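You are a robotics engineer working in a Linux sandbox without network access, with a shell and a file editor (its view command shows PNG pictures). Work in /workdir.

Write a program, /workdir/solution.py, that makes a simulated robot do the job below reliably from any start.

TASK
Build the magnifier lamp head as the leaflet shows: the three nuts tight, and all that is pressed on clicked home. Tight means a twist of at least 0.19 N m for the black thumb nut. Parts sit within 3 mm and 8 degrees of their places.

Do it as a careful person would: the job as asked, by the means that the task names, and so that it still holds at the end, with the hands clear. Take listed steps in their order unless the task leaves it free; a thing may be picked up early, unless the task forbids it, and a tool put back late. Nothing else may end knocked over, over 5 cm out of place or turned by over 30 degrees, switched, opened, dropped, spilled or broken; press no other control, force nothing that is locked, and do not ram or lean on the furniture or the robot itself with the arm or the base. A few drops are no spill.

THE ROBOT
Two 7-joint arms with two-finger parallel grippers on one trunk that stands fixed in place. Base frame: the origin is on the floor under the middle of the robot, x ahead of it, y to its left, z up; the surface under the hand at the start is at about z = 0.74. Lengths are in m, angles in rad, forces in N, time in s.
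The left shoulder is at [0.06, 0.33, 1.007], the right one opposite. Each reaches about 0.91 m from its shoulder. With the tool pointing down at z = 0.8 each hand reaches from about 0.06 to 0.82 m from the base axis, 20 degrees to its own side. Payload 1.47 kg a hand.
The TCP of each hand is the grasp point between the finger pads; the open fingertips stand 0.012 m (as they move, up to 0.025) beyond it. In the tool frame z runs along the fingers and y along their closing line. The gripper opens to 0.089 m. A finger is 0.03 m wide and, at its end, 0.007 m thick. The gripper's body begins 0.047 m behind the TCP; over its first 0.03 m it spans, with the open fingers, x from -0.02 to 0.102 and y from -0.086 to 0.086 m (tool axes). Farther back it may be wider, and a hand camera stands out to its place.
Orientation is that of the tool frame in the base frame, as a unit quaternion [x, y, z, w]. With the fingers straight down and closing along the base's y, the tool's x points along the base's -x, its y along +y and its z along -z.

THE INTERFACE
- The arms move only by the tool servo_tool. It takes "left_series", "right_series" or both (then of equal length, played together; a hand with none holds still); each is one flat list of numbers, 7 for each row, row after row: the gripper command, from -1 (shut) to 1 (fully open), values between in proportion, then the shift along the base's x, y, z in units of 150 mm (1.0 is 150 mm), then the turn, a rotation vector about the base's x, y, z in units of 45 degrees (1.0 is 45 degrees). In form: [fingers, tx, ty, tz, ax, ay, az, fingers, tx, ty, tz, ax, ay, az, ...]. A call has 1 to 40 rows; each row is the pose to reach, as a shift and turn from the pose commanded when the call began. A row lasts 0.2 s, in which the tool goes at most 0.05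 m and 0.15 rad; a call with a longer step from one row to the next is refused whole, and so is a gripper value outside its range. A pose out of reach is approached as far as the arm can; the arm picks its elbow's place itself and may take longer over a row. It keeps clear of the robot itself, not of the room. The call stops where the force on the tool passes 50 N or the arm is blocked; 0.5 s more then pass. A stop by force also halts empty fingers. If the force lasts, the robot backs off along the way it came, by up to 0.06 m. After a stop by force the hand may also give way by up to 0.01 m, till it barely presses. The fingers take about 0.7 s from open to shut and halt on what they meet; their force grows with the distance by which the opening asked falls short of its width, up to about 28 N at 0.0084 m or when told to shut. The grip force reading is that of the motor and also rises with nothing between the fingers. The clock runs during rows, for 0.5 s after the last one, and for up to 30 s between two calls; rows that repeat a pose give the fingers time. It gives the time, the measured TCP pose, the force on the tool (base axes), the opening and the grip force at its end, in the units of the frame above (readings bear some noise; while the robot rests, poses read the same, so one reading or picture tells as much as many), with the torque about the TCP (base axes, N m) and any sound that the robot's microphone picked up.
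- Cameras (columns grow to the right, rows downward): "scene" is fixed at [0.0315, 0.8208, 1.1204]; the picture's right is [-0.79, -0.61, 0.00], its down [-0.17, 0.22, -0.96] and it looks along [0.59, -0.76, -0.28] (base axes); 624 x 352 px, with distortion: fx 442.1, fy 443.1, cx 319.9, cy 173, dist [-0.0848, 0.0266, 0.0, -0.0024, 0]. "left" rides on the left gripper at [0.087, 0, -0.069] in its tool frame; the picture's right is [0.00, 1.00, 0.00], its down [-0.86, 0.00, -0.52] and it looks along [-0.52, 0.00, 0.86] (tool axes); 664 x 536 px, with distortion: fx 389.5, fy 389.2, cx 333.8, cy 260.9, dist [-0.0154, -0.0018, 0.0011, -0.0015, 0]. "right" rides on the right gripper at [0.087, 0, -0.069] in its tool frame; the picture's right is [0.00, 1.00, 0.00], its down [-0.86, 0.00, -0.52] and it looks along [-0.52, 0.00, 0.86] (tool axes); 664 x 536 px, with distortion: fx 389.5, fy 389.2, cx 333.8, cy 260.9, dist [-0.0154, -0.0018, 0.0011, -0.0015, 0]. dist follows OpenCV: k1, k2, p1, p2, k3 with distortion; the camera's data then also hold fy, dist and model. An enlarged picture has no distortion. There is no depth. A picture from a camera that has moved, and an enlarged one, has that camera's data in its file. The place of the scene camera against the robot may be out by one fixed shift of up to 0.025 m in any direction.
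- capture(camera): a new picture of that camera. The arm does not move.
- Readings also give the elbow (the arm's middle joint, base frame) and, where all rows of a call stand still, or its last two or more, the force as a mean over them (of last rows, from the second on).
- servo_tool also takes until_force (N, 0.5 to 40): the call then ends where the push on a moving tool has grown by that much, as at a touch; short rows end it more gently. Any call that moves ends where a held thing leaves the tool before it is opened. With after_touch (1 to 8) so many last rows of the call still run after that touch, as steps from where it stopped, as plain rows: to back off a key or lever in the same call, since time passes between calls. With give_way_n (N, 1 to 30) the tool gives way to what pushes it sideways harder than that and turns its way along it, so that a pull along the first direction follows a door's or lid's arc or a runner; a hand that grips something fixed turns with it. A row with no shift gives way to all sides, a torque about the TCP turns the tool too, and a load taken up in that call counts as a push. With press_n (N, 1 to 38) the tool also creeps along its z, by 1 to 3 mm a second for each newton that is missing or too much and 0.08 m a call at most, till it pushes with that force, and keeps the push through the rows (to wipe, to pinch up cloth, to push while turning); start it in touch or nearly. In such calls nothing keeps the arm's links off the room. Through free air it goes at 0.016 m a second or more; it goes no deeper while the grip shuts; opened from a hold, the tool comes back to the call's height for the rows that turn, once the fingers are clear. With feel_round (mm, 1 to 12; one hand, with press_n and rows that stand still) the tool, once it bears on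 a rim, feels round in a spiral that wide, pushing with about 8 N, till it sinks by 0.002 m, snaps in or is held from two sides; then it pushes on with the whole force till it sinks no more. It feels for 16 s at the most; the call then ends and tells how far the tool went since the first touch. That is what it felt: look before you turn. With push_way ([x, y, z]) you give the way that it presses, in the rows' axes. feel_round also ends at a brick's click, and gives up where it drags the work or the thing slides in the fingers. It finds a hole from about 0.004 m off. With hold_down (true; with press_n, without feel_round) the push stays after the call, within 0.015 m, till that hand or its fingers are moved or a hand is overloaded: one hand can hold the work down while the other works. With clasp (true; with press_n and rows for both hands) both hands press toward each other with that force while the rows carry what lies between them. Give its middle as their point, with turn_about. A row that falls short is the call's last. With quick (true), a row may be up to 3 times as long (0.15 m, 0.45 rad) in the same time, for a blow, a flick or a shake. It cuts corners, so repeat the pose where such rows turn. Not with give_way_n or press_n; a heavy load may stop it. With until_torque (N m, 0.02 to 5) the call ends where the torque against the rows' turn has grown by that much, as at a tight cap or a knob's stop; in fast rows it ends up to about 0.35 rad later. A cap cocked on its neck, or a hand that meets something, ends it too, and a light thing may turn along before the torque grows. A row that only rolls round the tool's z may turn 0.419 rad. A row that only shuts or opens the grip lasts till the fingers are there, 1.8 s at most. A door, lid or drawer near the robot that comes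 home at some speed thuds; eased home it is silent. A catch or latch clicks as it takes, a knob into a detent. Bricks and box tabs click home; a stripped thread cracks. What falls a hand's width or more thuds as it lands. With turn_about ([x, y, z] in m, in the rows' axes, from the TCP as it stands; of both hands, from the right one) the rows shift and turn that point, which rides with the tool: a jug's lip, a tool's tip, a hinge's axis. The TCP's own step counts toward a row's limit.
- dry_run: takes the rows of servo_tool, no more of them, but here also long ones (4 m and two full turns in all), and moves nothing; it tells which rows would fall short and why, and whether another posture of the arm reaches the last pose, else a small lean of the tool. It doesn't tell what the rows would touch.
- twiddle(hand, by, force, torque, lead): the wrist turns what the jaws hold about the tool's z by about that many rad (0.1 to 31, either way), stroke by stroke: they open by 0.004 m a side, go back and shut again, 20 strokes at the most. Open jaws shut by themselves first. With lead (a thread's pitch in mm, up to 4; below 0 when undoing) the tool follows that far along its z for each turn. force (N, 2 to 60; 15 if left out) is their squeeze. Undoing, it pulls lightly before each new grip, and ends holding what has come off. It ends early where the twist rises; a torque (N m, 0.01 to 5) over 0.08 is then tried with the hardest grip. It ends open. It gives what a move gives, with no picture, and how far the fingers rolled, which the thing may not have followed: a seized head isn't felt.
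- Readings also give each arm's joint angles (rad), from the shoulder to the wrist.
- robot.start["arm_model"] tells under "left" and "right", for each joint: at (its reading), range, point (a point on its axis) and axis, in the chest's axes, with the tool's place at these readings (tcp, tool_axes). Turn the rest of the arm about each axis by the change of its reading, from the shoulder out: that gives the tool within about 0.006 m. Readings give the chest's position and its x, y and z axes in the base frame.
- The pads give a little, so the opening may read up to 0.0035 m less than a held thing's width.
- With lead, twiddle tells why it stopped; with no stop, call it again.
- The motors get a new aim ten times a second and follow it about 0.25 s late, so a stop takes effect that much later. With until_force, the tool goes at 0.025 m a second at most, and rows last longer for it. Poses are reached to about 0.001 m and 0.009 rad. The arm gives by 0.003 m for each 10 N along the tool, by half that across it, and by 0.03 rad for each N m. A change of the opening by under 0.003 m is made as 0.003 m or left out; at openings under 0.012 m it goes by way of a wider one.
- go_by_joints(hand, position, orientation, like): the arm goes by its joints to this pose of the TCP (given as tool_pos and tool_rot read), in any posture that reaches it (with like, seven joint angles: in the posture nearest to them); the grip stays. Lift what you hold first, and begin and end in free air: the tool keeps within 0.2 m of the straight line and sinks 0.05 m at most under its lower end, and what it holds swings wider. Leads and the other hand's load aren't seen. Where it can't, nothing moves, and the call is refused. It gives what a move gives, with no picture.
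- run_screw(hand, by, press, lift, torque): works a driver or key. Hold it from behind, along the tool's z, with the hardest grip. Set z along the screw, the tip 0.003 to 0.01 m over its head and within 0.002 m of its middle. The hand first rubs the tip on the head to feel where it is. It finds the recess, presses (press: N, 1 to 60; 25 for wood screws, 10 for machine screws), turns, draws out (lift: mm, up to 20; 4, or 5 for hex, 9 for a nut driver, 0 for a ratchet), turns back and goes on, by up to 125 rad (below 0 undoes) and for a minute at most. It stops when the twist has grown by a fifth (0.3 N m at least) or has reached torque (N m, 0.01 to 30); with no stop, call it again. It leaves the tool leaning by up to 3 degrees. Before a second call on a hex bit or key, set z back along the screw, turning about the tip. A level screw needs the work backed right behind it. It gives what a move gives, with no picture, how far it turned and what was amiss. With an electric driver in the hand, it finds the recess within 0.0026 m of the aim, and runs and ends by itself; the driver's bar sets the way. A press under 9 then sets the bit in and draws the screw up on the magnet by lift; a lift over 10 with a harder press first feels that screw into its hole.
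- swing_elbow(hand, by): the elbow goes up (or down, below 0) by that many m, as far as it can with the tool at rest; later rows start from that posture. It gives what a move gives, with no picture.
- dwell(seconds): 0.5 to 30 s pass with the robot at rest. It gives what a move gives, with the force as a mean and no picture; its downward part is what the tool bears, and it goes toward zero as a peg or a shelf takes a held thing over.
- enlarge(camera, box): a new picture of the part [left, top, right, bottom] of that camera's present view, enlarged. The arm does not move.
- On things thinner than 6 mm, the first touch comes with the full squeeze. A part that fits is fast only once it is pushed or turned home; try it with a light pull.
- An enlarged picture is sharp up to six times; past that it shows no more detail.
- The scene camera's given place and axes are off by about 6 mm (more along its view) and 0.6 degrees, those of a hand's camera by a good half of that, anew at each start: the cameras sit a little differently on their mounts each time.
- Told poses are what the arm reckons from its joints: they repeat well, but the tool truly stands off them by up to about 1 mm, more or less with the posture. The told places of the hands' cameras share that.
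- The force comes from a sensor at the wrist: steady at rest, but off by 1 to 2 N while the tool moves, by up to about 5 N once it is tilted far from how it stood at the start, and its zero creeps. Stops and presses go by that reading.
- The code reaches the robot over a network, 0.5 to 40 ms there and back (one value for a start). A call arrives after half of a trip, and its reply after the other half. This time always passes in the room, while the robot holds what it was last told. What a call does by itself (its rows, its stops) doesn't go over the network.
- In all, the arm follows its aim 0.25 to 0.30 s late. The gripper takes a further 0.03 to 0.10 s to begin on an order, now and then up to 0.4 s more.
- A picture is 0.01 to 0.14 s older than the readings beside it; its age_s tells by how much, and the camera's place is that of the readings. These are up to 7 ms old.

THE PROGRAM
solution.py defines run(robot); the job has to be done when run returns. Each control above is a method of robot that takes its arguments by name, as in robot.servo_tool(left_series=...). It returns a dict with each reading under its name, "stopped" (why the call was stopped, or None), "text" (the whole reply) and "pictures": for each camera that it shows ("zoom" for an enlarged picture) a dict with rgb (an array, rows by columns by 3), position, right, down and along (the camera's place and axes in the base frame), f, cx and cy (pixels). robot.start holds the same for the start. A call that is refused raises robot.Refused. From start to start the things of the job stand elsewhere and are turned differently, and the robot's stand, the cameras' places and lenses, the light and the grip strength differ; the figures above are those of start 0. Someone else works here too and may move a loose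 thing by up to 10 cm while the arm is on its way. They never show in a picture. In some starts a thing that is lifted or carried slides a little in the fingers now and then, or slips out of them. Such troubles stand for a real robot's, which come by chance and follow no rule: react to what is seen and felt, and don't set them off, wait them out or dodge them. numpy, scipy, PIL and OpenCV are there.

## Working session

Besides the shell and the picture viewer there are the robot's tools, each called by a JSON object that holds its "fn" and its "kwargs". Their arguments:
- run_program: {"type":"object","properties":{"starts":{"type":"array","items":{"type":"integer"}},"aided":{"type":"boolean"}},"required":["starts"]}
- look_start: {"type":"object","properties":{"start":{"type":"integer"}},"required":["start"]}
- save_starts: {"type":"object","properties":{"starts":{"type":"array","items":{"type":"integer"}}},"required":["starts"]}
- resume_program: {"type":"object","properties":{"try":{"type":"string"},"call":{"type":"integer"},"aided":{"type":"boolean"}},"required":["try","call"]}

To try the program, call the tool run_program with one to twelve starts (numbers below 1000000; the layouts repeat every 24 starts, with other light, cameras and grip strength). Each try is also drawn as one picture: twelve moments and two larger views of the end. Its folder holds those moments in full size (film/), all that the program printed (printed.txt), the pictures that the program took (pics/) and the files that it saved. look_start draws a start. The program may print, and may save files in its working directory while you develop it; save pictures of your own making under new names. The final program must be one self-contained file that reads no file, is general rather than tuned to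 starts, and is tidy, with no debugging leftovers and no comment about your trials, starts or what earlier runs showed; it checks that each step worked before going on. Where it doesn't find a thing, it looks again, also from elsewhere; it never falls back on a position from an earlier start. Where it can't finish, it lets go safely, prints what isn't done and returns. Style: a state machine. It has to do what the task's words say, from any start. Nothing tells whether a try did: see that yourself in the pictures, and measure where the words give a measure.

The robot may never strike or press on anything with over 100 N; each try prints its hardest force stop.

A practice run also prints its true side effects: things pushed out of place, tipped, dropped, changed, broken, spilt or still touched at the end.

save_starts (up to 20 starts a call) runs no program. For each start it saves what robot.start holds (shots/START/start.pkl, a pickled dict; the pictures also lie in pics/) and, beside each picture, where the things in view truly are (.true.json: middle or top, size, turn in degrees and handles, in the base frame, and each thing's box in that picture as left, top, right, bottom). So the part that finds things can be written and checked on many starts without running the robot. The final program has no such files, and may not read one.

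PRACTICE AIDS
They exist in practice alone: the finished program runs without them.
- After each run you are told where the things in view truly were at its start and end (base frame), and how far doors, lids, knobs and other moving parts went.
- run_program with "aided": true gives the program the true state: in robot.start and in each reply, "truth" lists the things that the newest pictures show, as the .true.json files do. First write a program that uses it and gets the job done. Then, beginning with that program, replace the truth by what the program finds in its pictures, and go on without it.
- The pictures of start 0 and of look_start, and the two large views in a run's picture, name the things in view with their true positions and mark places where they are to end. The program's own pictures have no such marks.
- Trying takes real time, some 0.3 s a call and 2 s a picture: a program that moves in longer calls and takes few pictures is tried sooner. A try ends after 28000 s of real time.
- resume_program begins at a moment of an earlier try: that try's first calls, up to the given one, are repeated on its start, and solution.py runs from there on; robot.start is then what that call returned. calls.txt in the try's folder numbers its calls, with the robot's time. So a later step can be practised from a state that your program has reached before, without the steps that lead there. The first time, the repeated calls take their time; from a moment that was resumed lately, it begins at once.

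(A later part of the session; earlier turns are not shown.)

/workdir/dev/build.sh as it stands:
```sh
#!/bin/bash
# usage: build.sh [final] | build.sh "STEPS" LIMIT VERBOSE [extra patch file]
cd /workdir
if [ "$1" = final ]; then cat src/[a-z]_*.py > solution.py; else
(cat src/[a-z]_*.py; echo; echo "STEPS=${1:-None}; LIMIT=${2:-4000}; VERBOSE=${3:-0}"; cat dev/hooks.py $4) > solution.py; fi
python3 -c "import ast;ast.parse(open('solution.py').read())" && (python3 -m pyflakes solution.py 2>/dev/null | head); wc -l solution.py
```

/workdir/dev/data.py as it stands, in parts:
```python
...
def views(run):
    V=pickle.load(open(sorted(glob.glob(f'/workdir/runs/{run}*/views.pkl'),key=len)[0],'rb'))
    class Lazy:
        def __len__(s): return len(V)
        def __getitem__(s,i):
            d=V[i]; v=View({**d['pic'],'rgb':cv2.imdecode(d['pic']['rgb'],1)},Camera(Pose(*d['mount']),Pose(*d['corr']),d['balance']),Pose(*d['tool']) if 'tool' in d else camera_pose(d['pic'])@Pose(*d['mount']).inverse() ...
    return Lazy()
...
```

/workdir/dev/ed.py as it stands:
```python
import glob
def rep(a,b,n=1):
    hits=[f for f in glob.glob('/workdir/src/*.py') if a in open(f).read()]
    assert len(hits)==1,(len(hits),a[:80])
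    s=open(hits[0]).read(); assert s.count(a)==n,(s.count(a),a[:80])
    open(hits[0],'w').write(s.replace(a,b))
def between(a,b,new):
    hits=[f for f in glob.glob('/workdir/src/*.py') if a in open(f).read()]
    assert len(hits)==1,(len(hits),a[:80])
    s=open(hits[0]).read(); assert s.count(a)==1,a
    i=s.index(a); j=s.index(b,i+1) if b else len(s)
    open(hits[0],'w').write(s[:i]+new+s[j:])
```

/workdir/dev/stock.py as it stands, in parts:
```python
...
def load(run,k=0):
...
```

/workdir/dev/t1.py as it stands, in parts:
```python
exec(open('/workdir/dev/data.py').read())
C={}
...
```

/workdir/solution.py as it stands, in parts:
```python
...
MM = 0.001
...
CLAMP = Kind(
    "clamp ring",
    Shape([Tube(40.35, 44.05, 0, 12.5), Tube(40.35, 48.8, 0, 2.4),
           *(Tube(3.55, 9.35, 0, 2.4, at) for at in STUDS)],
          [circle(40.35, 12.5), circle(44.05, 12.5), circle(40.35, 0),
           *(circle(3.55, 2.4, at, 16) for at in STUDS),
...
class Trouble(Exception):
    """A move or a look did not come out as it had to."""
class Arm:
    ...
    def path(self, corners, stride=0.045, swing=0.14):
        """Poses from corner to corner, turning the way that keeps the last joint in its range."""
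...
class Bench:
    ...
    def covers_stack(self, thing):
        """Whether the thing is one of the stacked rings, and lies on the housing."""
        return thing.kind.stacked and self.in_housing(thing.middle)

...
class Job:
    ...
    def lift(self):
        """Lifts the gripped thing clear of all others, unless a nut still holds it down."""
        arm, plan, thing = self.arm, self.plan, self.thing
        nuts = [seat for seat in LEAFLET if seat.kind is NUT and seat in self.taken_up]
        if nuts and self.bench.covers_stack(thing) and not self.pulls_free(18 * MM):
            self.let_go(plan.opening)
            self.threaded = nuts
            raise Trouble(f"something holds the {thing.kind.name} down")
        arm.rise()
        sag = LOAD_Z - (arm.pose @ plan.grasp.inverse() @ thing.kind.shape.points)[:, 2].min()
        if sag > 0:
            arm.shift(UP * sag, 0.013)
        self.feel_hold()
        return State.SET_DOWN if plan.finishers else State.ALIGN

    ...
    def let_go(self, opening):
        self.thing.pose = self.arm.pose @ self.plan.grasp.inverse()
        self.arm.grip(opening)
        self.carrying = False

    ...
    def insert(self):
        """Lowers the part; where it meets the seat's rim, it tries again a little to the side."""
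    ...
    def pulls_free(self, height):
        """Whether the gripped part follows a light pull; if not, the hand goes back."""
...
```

```bash
cd /workdir; dev/build.sh final; for s in 80 12 19 2 1; do echo == $s; grep -E "TROUBLE|FAULT|sits|pull True|UNSCREW|LIFT clamp|LIFT magn|SET_DOWN|off_stack" runs/054_start$s/log.txt | cut -c1-110; done
```

```text
2717 solution.py
== 80
  190.2   sits True 0.5 8.0 0.1
  289.2 LIFT magnifier lens #220 r tw 88/82 elbow 1.29 [ 0.7 -0.5  0.2]
  313.7   sits True 0.6 16.9 0.1
  337.6 LIFT clamp ring #268 r tw 93/89 elbow 1.16 [ 0.4 -0.1  0.1]
  362.1   sits True 0.7 32.3 0.1
  391.4 SET_DOWN thumb nut #317 r tw 81/90 elbow 1.25 [-0.4  0.4 -0.2]
  724.3   sits True 0.6 32.3 0.2
  731.9   sits True 0.1 35.3 0.3
  765.9 SET_DOWN thumb nut #602 l tw 38/35 elbow 1.28 [ 0.4  0.2 -0.1]
 1072.8   sits True 0.6 32.2 0.2
 1080.4   sits True 0.1 35.3 0.1
== 12
  188.6   sits True 0.4 8.1 0.6
  254.5 LIFT magnifier lens #200 r tw 70/64 elbow 1.28 [ 0.2 -0.4  0.2]
  271.9   FAULT askew magnifier lens (4, -5)
  303.2 LIFT clamp ring #240 r tw 87/80 elbow 1.24 [ 0.4 -0.2  0.2]
  334.8   sits False 0.6 33.7 3.9
  334.8   FAULT blind
  370.4 SET_DOWN thumb nut #298 r tw -76/-82 elbow 1.24 [ 0.  -0.3  0.2]
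  576.0   sits False 0.8 38.5 4.5
  590.5   sits False 0.8 38.4 4.2
  590.5 UNSCREW clamp ring #458 l tw 108/115 elbow 1.25 [ 1.  -0.3  0.2]
  715.6 TROUBLE the nut has slipped out of the fingers
  717.4 TROUBLE the left hand did not get where it was sent
  785.8   sits False 0.6 33.9 2.7
  805.7   sits False 0.4 33.6 2.9
  805.7 UNSCREW clamp ring #602 l tw 80/90 elbow 1.25 [ 1.1 -0.5  0.3]
  969.2   pull True [562.5 -55.1 824.8] [-0.1 -0.1 -0.1] [ 0.   0.  -0.2]
  969.2 SET_DOWN clamp ring #721 l tw 3/6 elbow 1.20 [ 0.7 -0.1  0.1]
  998.4   sits False 0.6 34.0 2.7
  998.4   off_stack
 1024.8 LIFT clamp ring #764 r tw 73/85 elbow 1.27 [ 0.   0.6 -0.3]
 1030.2   pull True [455.6 -68.  831.7] [ 0.2 -0.6  0.9] [ 0.1 -0.1  0.3]
 1031.4 SET_DOWN clamp ring #767 r tw 78/85 elbow 1.29 [-0.   0.6 -0.2]
 1052.9   sits False 4.8 18.6 2.7
 1052.9   off_stack
 1083.4 LIFT magnifier lens #808 r tw 58/69 elbow 1.27 [ 0.1  0.5 -0.3]
 1088.8   pull True [454.6 -62.7 819.9] [ 0.1 -0.5  0.9] [ 0.2 -0.2  0. ]
 1089.9 SET_DOWN magnifier lens #811 r tw 63/69 elbow 1.28 [ 0.1  0.5 -0.2]
 1111.0   sits True 0.4 7.9 0.6
 1138.0 LIFT magnifier lens #855 r tw 89/89 elbow 1.29 [ 0.3 -0.1  0. ]
 1165.6   sits True 0.5 17.1 0.3
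 1190.0 LIFT clamp ring #908 r tw 79/80 elbow 1.26 [ 0.1  0.  -0. ]
 1219.1   sits True 0.4 32.4 0.3
 1427.6 SET_DOWN thumb nut #1084 l tw -115/-126 elbow 1.25 [ 0.8  0.3 -0.4]
== 19
  187.9   sits True 0.5 7.9 0.2
  255.9 LIFT magnifier lens #203 r tw 82/86 elbow 1.30 [ 0.3 -0.4 -0.1]
  273.1   FAULT askew magnifier lens (-4, -5)
  302.7 LIFT clamp ring #242 r tw 59/48 elbow 1.23 [ 0.6 -0.4  0.3]
  337.8   sits False 0.8 33.5 3.2
  337.8   FAULT blind
  643.7   FAULT forget
  643.7   sits False 0.8 33.6 3.1
  643.7   off_stack
  656.3 LIFT clamp ring #524 r tw 85/86 elbow 1.27 [ 0.6 -0.  -0. ]
  661.8 TROUBLE something holds the clamp ring down
  733.0   sits False 0.8 33.6 3.1
  747.6   sits False 0.8 33.6 3.1
  747.6 UNSCREW clamp ring #582 l tw -66/-90 elbow 1.20 [-0.1  1.  -0.7]
 1018.4   pull True [575.2 -50.  825.8] [ 0.2 -0.4 -0.2] [ 0.3 -0.4 -0.1]
 1018.4 SET_DOWN clamp ring #783 l tw 16/4 elbow 1.18 [ 0.3  0.5 -0.4]
 1046.6   sits False 0.5 33.6 3.0
 1046.6   off_stack
 1064.5 LIFT clamp ring #821 r tw 81/87 elbow 1.27 [ 0.3  0.3 -0.2]
 1069.8   pull True [473.1 -63.9 832.6] [ 0.1 -0.9 -0.2] [ 0.  -0.9 -0.5]
 1071.0 SET_DOWN clamp ring #824 r tw 82/87 elbow 1.28 [ 0.3  0.3 -0.1]
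 1095.3   sits False 5.2 18.4 3.0
 1095.3   off_stack
 1118.5 LIFT magnifier lens #857 r tw 83/86 elbow 1.27 [ 0.5  0.1 -0.1]
 1123.8   pull True [469.5 -67.  821.3] [ 0.  -0.7 -0.4] [ 0.  -1.  -1.5]
 1124.9 SET_DOWN magnifier lens #860 r tw 84/86 elbow 1.28 [ 0.5  0.1 -0.1]
 1146.2   sits True 0.6 7.9 0.2
 1172.7 LIFT magnifier lens #904 r tw 87/90 elbow 1.25 [ 0.1  0.1 -0.1]
 1198.0   sits True 0.5 16.8 0.2
 1208.4 TROUBLE no clamp ring is in sight
 1290.6 TROUBLE no clamp ring is in sight
 1381.2   sits True 0.5 16.8 0.4
 1391.8 TROUBLE no clamp ring is in sight
 1486.3   sits True 0.5 16.8 0.3
 1495.5 TROUBLE no clamp ring is in sight
 1580.5 TROUBLE no clamp ring is in sight
 1671.3   sits True 0.5 16.9 0.4
 1680.4 TROUBLE no clamp ring is in sight
== 2
  189.5   sits True 0.6 7.8 0.2
  239.7 LIFT magnifier lens #186 r tw 85/83 elbow 1.26 [ 0.2 -0.1  0.1]
  256.8   FAULT askew magnifier lens (5, 4)
  295.6 LIFT clamp ring #232 r tw 87/88 elbow 1.16 [ 0.3  0.  -0. ]
  321.8   sits False 0.8 33.3 3.8
  321.8   FAULT blind
  479.3   FAULT forget
  479.3   sits False 0.6 34.3 2.9
  479.3   off_stack
  498.1 LIFT clamp ring #399 l tw 86/88 elbow 1.24 [ 0.6 -0.1  0. ]
  503.9 TROUBLE something holds the clamp ring down
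  578.3   sits False 0.9 35.2 1.9
  593.2   sits False 0.9 34.8 1.9
  593.2 UNSCREW clamp ring #456 r tw 121/140 elbow 1.14 [ 0.1  0.9 -0.8]
  712.5   pull True [673.7  52.1 825.6] [-1.5  0.5 -0.1] [-1.5  0.2 -0.4]
  712.5 SET_DOWN clamp ring #539 l tw 3/-8 elbow 1.15 [ 0.1  0.5 -0.4]
  738.4   sits False 0.2 33.6 3.5
  738.4   off_stack
  755.9 LIFT clamp ring #573 l tw 38/26 elbow 1.22 [ 0.1  0.4 -0.4]
  761.2   pull True [604.3  97.  831.8] [-2.1  0.5 -0.2] [-1.7  0.  -0.9]
  762.4 SET_DOWN clamp ring #576 l tw 36/26 elbow 1.24 [ 0.1  0.4 -0.3]
  787.1   sits False 6.1 18.4 3.5
  787.1   off_stack
  813.0 LIFT magnifier lens #614 l tw 44/28 elbow 1.21 [-0.   0.5 -0.5]
  818.4   pull True [606.5 101.3 820.5] [-1.8  0.1 -0.2] [-2.2  0.2 -1. ]
  819.5 SET_DOWN magnifier lens #617 l tw 41/28 elbow 1.23 [-0.   0.5 -0.4]
  844.3   sits True 0.6 7.8 0.1
  871.1 LIFT magnifier lens #660 l tw 74/82 elbow 1.19 [ 0.3 -0.3  0.2]
  900.8   sits True 0.6 16.9 0.1
  934.2 LIFT clamp ring #719 l tw 27/29 elbow 1.27 [ 0.  -0.1  0.1]
  973.4   sits True 0.2 32.3 0.1
 1380.2   sits True 0.2 32.3 0.1
 1388.3   sits True 0.1 35.3 0.1
 1697.8   sits True 0.4 32.3 0.1
 1705.7   sits True 0.0 35.5 0.5
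== 1
  197.3   sits True 0.5 7.8 0.1
  249.2 LIFT magnifier lens #191 r tw 82/88 elbow 1.24 [-0.1  0.2 -0.2]
  268.0   FAULT askew magnifier lens (4, -5)
  308.4 LIFT clamp ring #239 r tw 80/88 elbow 1.15 [ 0.1  0.3 -0.3]
  332.7   sits False 0.6 33.6 4.1
  332.7   FAULT blind
  369.1 SET_DOWN thumb nut #290 l tw 71/56 elbow 1.29 [ 0.7 -0.  -0.6]
  566.8   sits False 0.5 35.6 1.0
  583.6   sits False 0.5 35.5 0.9
  583.6 UNSCREW clamp ring #458 r tw 95/115 elbow 1.14 [ 0.1  0.9 -0.8]
  654.8 TROUBLE the nut has slipped out of the fingers
  656.8 TROUBLE the left hand did not get where it was sent
  746.2   sits False 0.7 36.3 2.4
  762.9   sits False 0.7 36.3 2.4
  762.9 UNSCREW clamp ring #568 r tw 70/90 elbow 1.15 [ 0.1  0.9 -0.8]
  981.4   pull True [665.3  58.1 826. ] [ 0.2  0.  -0.1] [ 0.1 -0.1 -0.2]
  981.4 SET_DOWN clamp ring #724 l tw 1/-2 elbow 1.17 [ 0.3  0.1 -0.1]
 1006.1   sits False 0.7 33.6 3.7
 1011.4   off_stack
 1027.6   sits False 0.6 33.4 3.7
 1027.6   off_stack
 1046.2 LIFT clamp ring #779 r tw 99/87 elbow 1.19 [ 1.  -0.5  0.3]
 1051.6   pull True [562.6  35.1 830.1] [ 0.3  0.  -0.4] [-0.1 -0.2 -0.3]
 1052.8 SET_DOWN clamp ring #782 r tw 97/86 elbow 1.21 [ 1.  -0.5  0.3]
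 1082.3   sits False 6.7 18.5 3.7
 1082.3   off_stack
 1102.5 LIFT magnifier lens #818 l tw -19/-10 elbow 1.21 [ 0.6 -0.3  0.3]
 1111.2 TROUBLE something holds the magnifier lens down
 1184.5   sits False 6.9 18.5 3.6
 1204.5   sits False 6.9 18.5 3.6
 1204.5 UNSCREW magnifier lens #879 r tw 96/115 elbow 1.15 [ 0.1  0.9 -0.7]
 1226.7 TROUBLE the fingers do not hold the nut
 1228.3 TROUBLE the left hand did not get where it was sent
 1305.2   sits False 6.8 18.5 3.6
 1305.2   off_stack
 1325.8 LIFT magnifier lens #950 l tw -20/-22 elbow 1.21 [ 0.4  0.1 -0. ]
 1331.1   pull True [628.8  81.7 819.3] [-0.1  0.2 -0.2] [ 0.1  0.3 -1.1]
 1332.3 SET_DOWN magnifier lens #953 l tw -21/-22 elbow 1.23 [ 0.3  0.1 -0. ]
 1356.9   sits True 0.5 7.9 0.2
 1387.1 LIFT magnifier lens #996 l tw 22/28 elbow 1.20 [ 0.1 -0.2  0.1]
 1412.0   sits True 0.2 16.8 0.2
 1463.5 LIFT clamp ring #1057 r tw 70/84 elbow 1.21 [-0.3  0.5 -0.4]
 1494.3   sits True 0.5 32.2 0.2
```

```bash
cd /workdir; awk '$1>=1069 && $1<=1210' runs/054_start19/log.txt | cut -c1-210; echo; awk '$1>=708 && $1<=720' runs/054_start12/log.txt | cut -c1-230; echo; awk '$1>=640 && $1<=660 || $1>=1102 && $1<=1112 || $1>=1220 && $1<=1230' runs/054_start1/log.txt | cut -c1-230
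python3 - <<'EOF'
import pickle, numpy as np
V=pickle.load(open('/workdir/runs/054_start19/views.pkl','rb'))
last=None
for i,v in enumerate(V[:135]):
    t=[q for q in (v['truth'] or []) if 'clamp' in q['name']]
    if t and (last is None or np.linalg.norm(np.subtract(t[0]['centre'],last))>0.002):
        last=t[0]['centre']; print(i,v['state'],t[0]['centre'],t[0]['tilt'],t[0]['yaw'])
EOF
```

```text
 1069.8   pull True [473.1 -63.9 832.6] [ 0.1 -0.9 -0.2] [ 0.  -0.9 -0.5]
 1071.0 SET_DOWN clamp ring #824 r tw 82/87 elbow 1.28 [ 0.3  0.3 -0.1]
 1077.9    #829 r {'until_force': 2.5} [ 415.9 -329.1  780.3] F [0.6, -0.7, 0.0] Tz 0.03 gap 0.0059 stopped in row 10 (right hand): TOUCHe now lies on the row's
 1081.4   touch 2.5 [ 415.9 -329.1  780.2] [ 0.3 -0.9  0.1] 
 1085.7 CHOOSE clamp ring #833 r tw 90/90 elbow 1.30 [-0.  0.  0.]
 1085.7 REOPEN clamp ring #833 r tw 90/90 elbow 1.30 [-0.  0.  0.]
 1085.7 CHOOSE magnifier lens #833 r tw 90/90 elbow 1.30 [-0.  0.  0.]
 1085.7 INSPECT magnifier lens #833 r tw 90/90 elbow 1.30 [-0.  0.  0.]
 1095.3   fit refit [96, 97, 98] 826/865 moved [-0.2 -0.2 -0. ] [-0.1  0.1  0. ] at [506.9 -43.9 750.1]
 1095.3   recognise magnifier lens [96, 97, 98] (array([504.1, -47.8, 776. ]), 3.0, np.float64(-0.3)) was [507.1 -43.7 774.6] TRUE [504. -48. 776.] T3 y121.0 5.4s
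 1095.3 DECIDE magnifier lens #843 r tw -87/-90 elbow 1.27 [ 0.8 -0.2  0.1]
 1095.3   sits False 5.2 18.4 3.0
 1095.3 PLAN_GRASP magnifier lens #843 r tw -87/-90 elbow 1.27 [ 0.8 -0.2  0.1]
 1095.3   plan right merit 4.92 w 7 pick [469.3 -67.  803.1] pitch -1 twist 86 spin 0.0 rest None 0.8s
 1095.3   off_stack
 1095.3   plan right merit 4.92 w 7 pick [469.3 -67.  803.1] pitch -1 twist 86 spin 0.0 rest 0 1.1s
 1095.3 PICK magnifier lens #846 r tw -87/-90 elbow 1.27 [ 0.8 -0.2  0.1]
 1110.7   fit pick [99] 121/130 moved [ 0.2 -0.1  0.1] [ 0.  -0.1  0.1] at [504.3 -47.9 776.1]
 1118.5 LIFT magnifier lens #857 r tw 83/86 elbow 1.27 [ 0.5  0.1 -0.1]
 1123.8   pull True [469.5 -67.  821.3] [ 0.  -0.7 -0.4] [ 0.  -1.  -1.5]
 1124.9 SET_DOWN magnifier lens #860 r tw 84/86 elbow 1.28 [ 0.5  0.1 -0.1]
 1130.4    #865 r {'until_force': 2.5} [ 570.5 -189.   785.4] F [0.1, -0.9, -0.2] Tz 0.03 gap 0.0069 stopped in row 10 (right hand): TOUCHe now lies on the row's
 1133.8   touch 2.5 [ 570.5 -189.   785.3] [ 0.1 -0.8 -0.1] 
 1137.0 CHOOSE magnifier lens #869 r tw 89/90 elbow 1.27 [ 0.3  0.  -0. ]
 1137.0 REOPEN magnifier lens #869 r tw 89/90 elbow 1.27 [ 0.3  0.  -0. ]
 1137.0 CHOOSE cushion ring #869 r tw 89/90 elbow 1.27 [ 0.3  0.  -0. ]
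 1137.0 INSPECT cushion ring #869 r tw 89/90 elbow 1.27 [ 0.3  0.  -0. ]
 1146.2   fit refit [100, 101, 102] 739/781 moved [0.1 0.1 1.7] [-0.3  0.  -0. ] at [506.9 -44.  751.8]
 1146.2   recognise cushion ring [100, 101, 102] (array([507.5, -43.8, 764.2]), 0.2, np.float64(-0.1)) was [506.9 -43.9 762.6] TRUE [508. -43. 764.] T0 y-44.0 0.3s
 1146.2 DECIDE cushion ring #879 r tw -84/-90 elbow 1.26 [ 0.9 -0.3  0.1]
 1146.2   sits True 0.6 7.9 0.2
 1146.2 TICK_OFF cushion ring #879 r tw -84/-90 elbow 1.26 [ 0.9 -0.3  0.1]
 1146.2 CHOOSE magnifier lens #879 r tw -84/-90 elbow 1.26 [ 0.9 -0.3  0.1]
 1146.2 INSPECT magnifier lens #879 r tw -84/-90 elbow 1.26 [ 0.9 -0.3  0.1]
 1156.0   fit recognise [103, 104, 105] 420/432 moved [ 0.9 -0.   1.3] [-0.3  0.2  0.3] at [ 611.1 -178.6  759.7]
 1156.0   recognise magnifier lens [103, 104, 105] (array([ 611.1, -178.6,  759.7]), 0.3, np.float64(-14.8)) was [ 610.2 -178.6  758.4] TRUE [ 611. -178.  760.] T0 y106.0 0.1s
 1156.0 DECIDE magnifier lens #890 r tw 134/140 elbow 1.24 [ 0.   0.3 -0.2]
 1156.0 PLAN_GRASP magnifier lens #890 r tw 134/140 elbow 1.24 [ 0.   0.3 -0.2]
 1156.0   plan right merit 4.88 w 7 pick [ 571.5 -189.4  784.9] pitch 0 twist 90 spin 0.0 rest None 0.8s
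 1156.0 PICK magnifier lens #891 r tw 134/140 elbow 1.24 [ 0.   0.3 -0.2]
 1162.9   fit pick [106] 130/131 moved [-0.1  0.1  0.1] [-0.2 -0.1 -0. ] at [ 611.  -178.5  759.8]
 1172.7 LIFT magnifier lens #904 r tw 87/90 elbow 1.25 [ 0.1  0.1 -0.1]
 1174.0 ALIGN magnifier lens #905 r tw 88/90 elbow 1.27 [ 0.1  0.2 -0.1]
 1177.2   fit refit [107] 342/363 moved [-0.1  0.2 -0.1] [-0.1  0.   0.1] at [506.8 -43.8 751.7]
 1182.3   fit see_hold [108] 95/105 moved [ 0.1  0.3 -0.4] [ 0.1 -0.5 -0. ] 0.0s TRUE [508. -43. 787.] T0 y120.0 seen [507.2 -43.3 787.7]
 1182.3   fit refit [109] 241/249 moved [0.1 0.  0.3] [-0.1  0.1 -0. ] at [506.8 -43.8 752. ]
 1182.3 INSERT magnifier lens #913 r tw 81/87 elbow 1.27 [ 0.3  0.3 -0.1]
 1184.5    #916 r {'until_force': 3} [471.3 -64.6 801.4] F [-0.3, -1.0, 0.0] Tz 0.01 gap 0.0069 stopped in row 6 (right hand): TOUCHe now lies on the row's 
 1187.2   touch 3 [471.3 -64.6 801.3] [-0.2 -1.   0.1] height 17.3
 1189.2 INSPECT magnifier lens #919 r tw 85/88 elbow 1.28 [ 0.3  0.3 -0.1]
 1198.0   fit refit [110, 111, 112] 829/866 moved [ 0.   0.1 -0.1] [-0.3  0.1 -0.1] at [506.8 -43.8 751.9]
 1198.0   recognise magnifier lens [110, 111, 112] (array([506.9, -43.3, 776.2]), 0.2, np.float64(0.0)) was [506.7 -43.3 776.8] TRUE [507. -43. 776.] T0 y121.0 0.1s
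 1198.0 DECIDE magnifier lens #929 r tw -88/-90 elbow 1.27 [ 0.7 -0.1  0.1]
 1198.0   sits True 0.5 16.8 0.2
 1198.0 TICK_OFF magnifier lens #929 r tw -88/-90 elbow 1.27 [ 0.7 -0.1  0.1]
 1198.0 CHOOSE clamp ring #929 r tw -88/-90 elbow 1.27 [ 0.7 -0.1  0.1]
 1198.0 INSPECT clamp ring #929 r tw -88/-90 elbow 1.27 [ 0.7 -0.1  0.1]
 1208.4   fit recognise [113, 114, 115] 95/631 moved [0.7 0.1 2. ] [-1. -1. -0.] at [ 457.3 -329.6  758.8]
 1208.4   recognise clamp ring [113, 114, 115] None was [ 456.6 -329.7  756.8] TRUE [ 467. -335.  747.] T0 y-122.0 7.8s
 1208.4 CHOOSE clamp ring #939 r tw 137/139 elbow 1.30 [ 0.4 -0.4 -0.1]
 1208.4 TROUBLE no clamp ring is in sight
 1208.4 RECOVER clamp ring #939 r tw 137/139 elbow 1.30 [ 0.4 -0.4 -0.1]

  715.6 TROUBLE the nut has slipped out of the fingers
  715.6 RECOVER clamp ring #549 l tw 64/67 elbow 1.19 [ 0.7 -0.1  0.1]
  716.4    #551 l {} [574.5 -37.7 857.9] F [-0.1, -0.1, 0.3] Tz -0.02 gap 0.0 stopped in row 3 (left hand): the held thing left the tool; the commanded pose is now the measured one
  717.4 TROUBLE the left hand did not get where it was sent
  717.4 RECOVER clamp ring #551 l tw 64/67 elbow 1.21 [ 0.7 -0.1  0.1]
  719.1 CALIBRATE clamp ring #553 l tw 64/67 elbow 1.21 [ 0.7 -0.1  0.1]
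  719.1 SURVEY clamp ring #553 l tw 64/67 elbow 1.21 [ 0.7 -0.1  0.1]

  654.8 TROUBLE the nut has slipped out of the fingers
  654.8 RECOVER clamp ring #509 l tw 54/56 elbow 1.15 [ 0.4 -0.1  0. ]
  655.6    #511 l {} [678.2  70.8 859. ] F [-0.3, -0.5, -0.3] Tz 0.0 gap 0.0 stopped in row 3 (left hand): the held thing left the tool; the commanded pose is now the measured one
  656.8 TROUBLE the left hand did not get where it was sent
  656.8 RECOVER clamp ring #511 l tw 54/56 elbow 1.17 [ 0.4 -0.1  0. ]
  659.5    JOINTS right None
 1102.5 LIFT magnifier lens #818 l tw -19/-10 elbow 1.21 [ 0.6 -0.3  0.3]
 1110.2   pull False [621.8  88.1 800.8] [0.  0.3 0.5] [-0.1  0.3  0.3]
 1111.2 TROUBLE something holds the magnifier lens down
 1111.2 RECOVER magnifier lens #822 l tw -20/-10 elbow 1.21 [ 0.7 -0.3  0.3]
 1221.3   fit refit [122] 286/323 moved [-0.1 -0.2  0.1] [-0. -0.  0.] at [596.8  56.4 750.1]
 1226.7 TROUBLE the fingers do not hold the nut
 1226.7 RECOVER magnifier lens #891 l tw 3/-2 elbow 1.17 [ 0.3  0.2 -0.2]
 1227.4    #893 l {} [664.9  57.8 845.2] F [0.1, -0.1, 0.0] Tz -0.01 gap 0.0 stopped in row 3 (left hand): the held thing left the tool; the commanded pose is now the measured one
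 1228.3 TROUBLE the left hand did not get where it was sent
 1228.3 RECOVER magnifier lens #893 l tw 2/-2 elbow 1.17 [ 0.3  0.2 -0.2]
2 EXPLORE [0.641, -0.233, 0.756] 0 -90.0
53 ALIGN [0.517, -0.043, 0.839] 1 -90.0
54 ALIGN [0.516, -0.044, 0.81] 0 -90.0
56 INSPECT [0.517, -0.042, 0.789] 3 -90.0
92 INSPECT [0.518, -0.044, 0.79] 3 -90.0
96 INSPECT [0.465, -0.335, 0.756] 0 -121.0
100 INSPECT [0.467, -0.335, 0.747] 0 -122.0
```

```bash
cd /workdir; cat > /tmp/e4.py <<'EOF'
import sys; sys.path.insert(0,'/workdir/dev')
from ed import *
rep('''        if nuts and self.bench.covers_stack(thing) and not self.pulls_free(18 * MM):
            self.let_go(plan.opening)
            self.threaded = nuts
            raise Trouble(f"something holds the {thing.kind.name} down")
''','''        on_studs = thing.kind is CLAMP and self.bench.covers_stack(thing)
        if nuts and on_studs and not self.pulls_free(18 * MM):
            self.let_go(plan.opening)
            self.threaded = nuts
            raise Trouble("something holds the clamp ring down")
''')
EOF
python3 /tmp/e4.py && dev/build.sh final && awk 'length>100' solution.py; cp solution.py dev/final_055.py; diff dev/final_050.py solution.py | grep -c '^[<>]'
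```

```text
2718 solution.py
111
```

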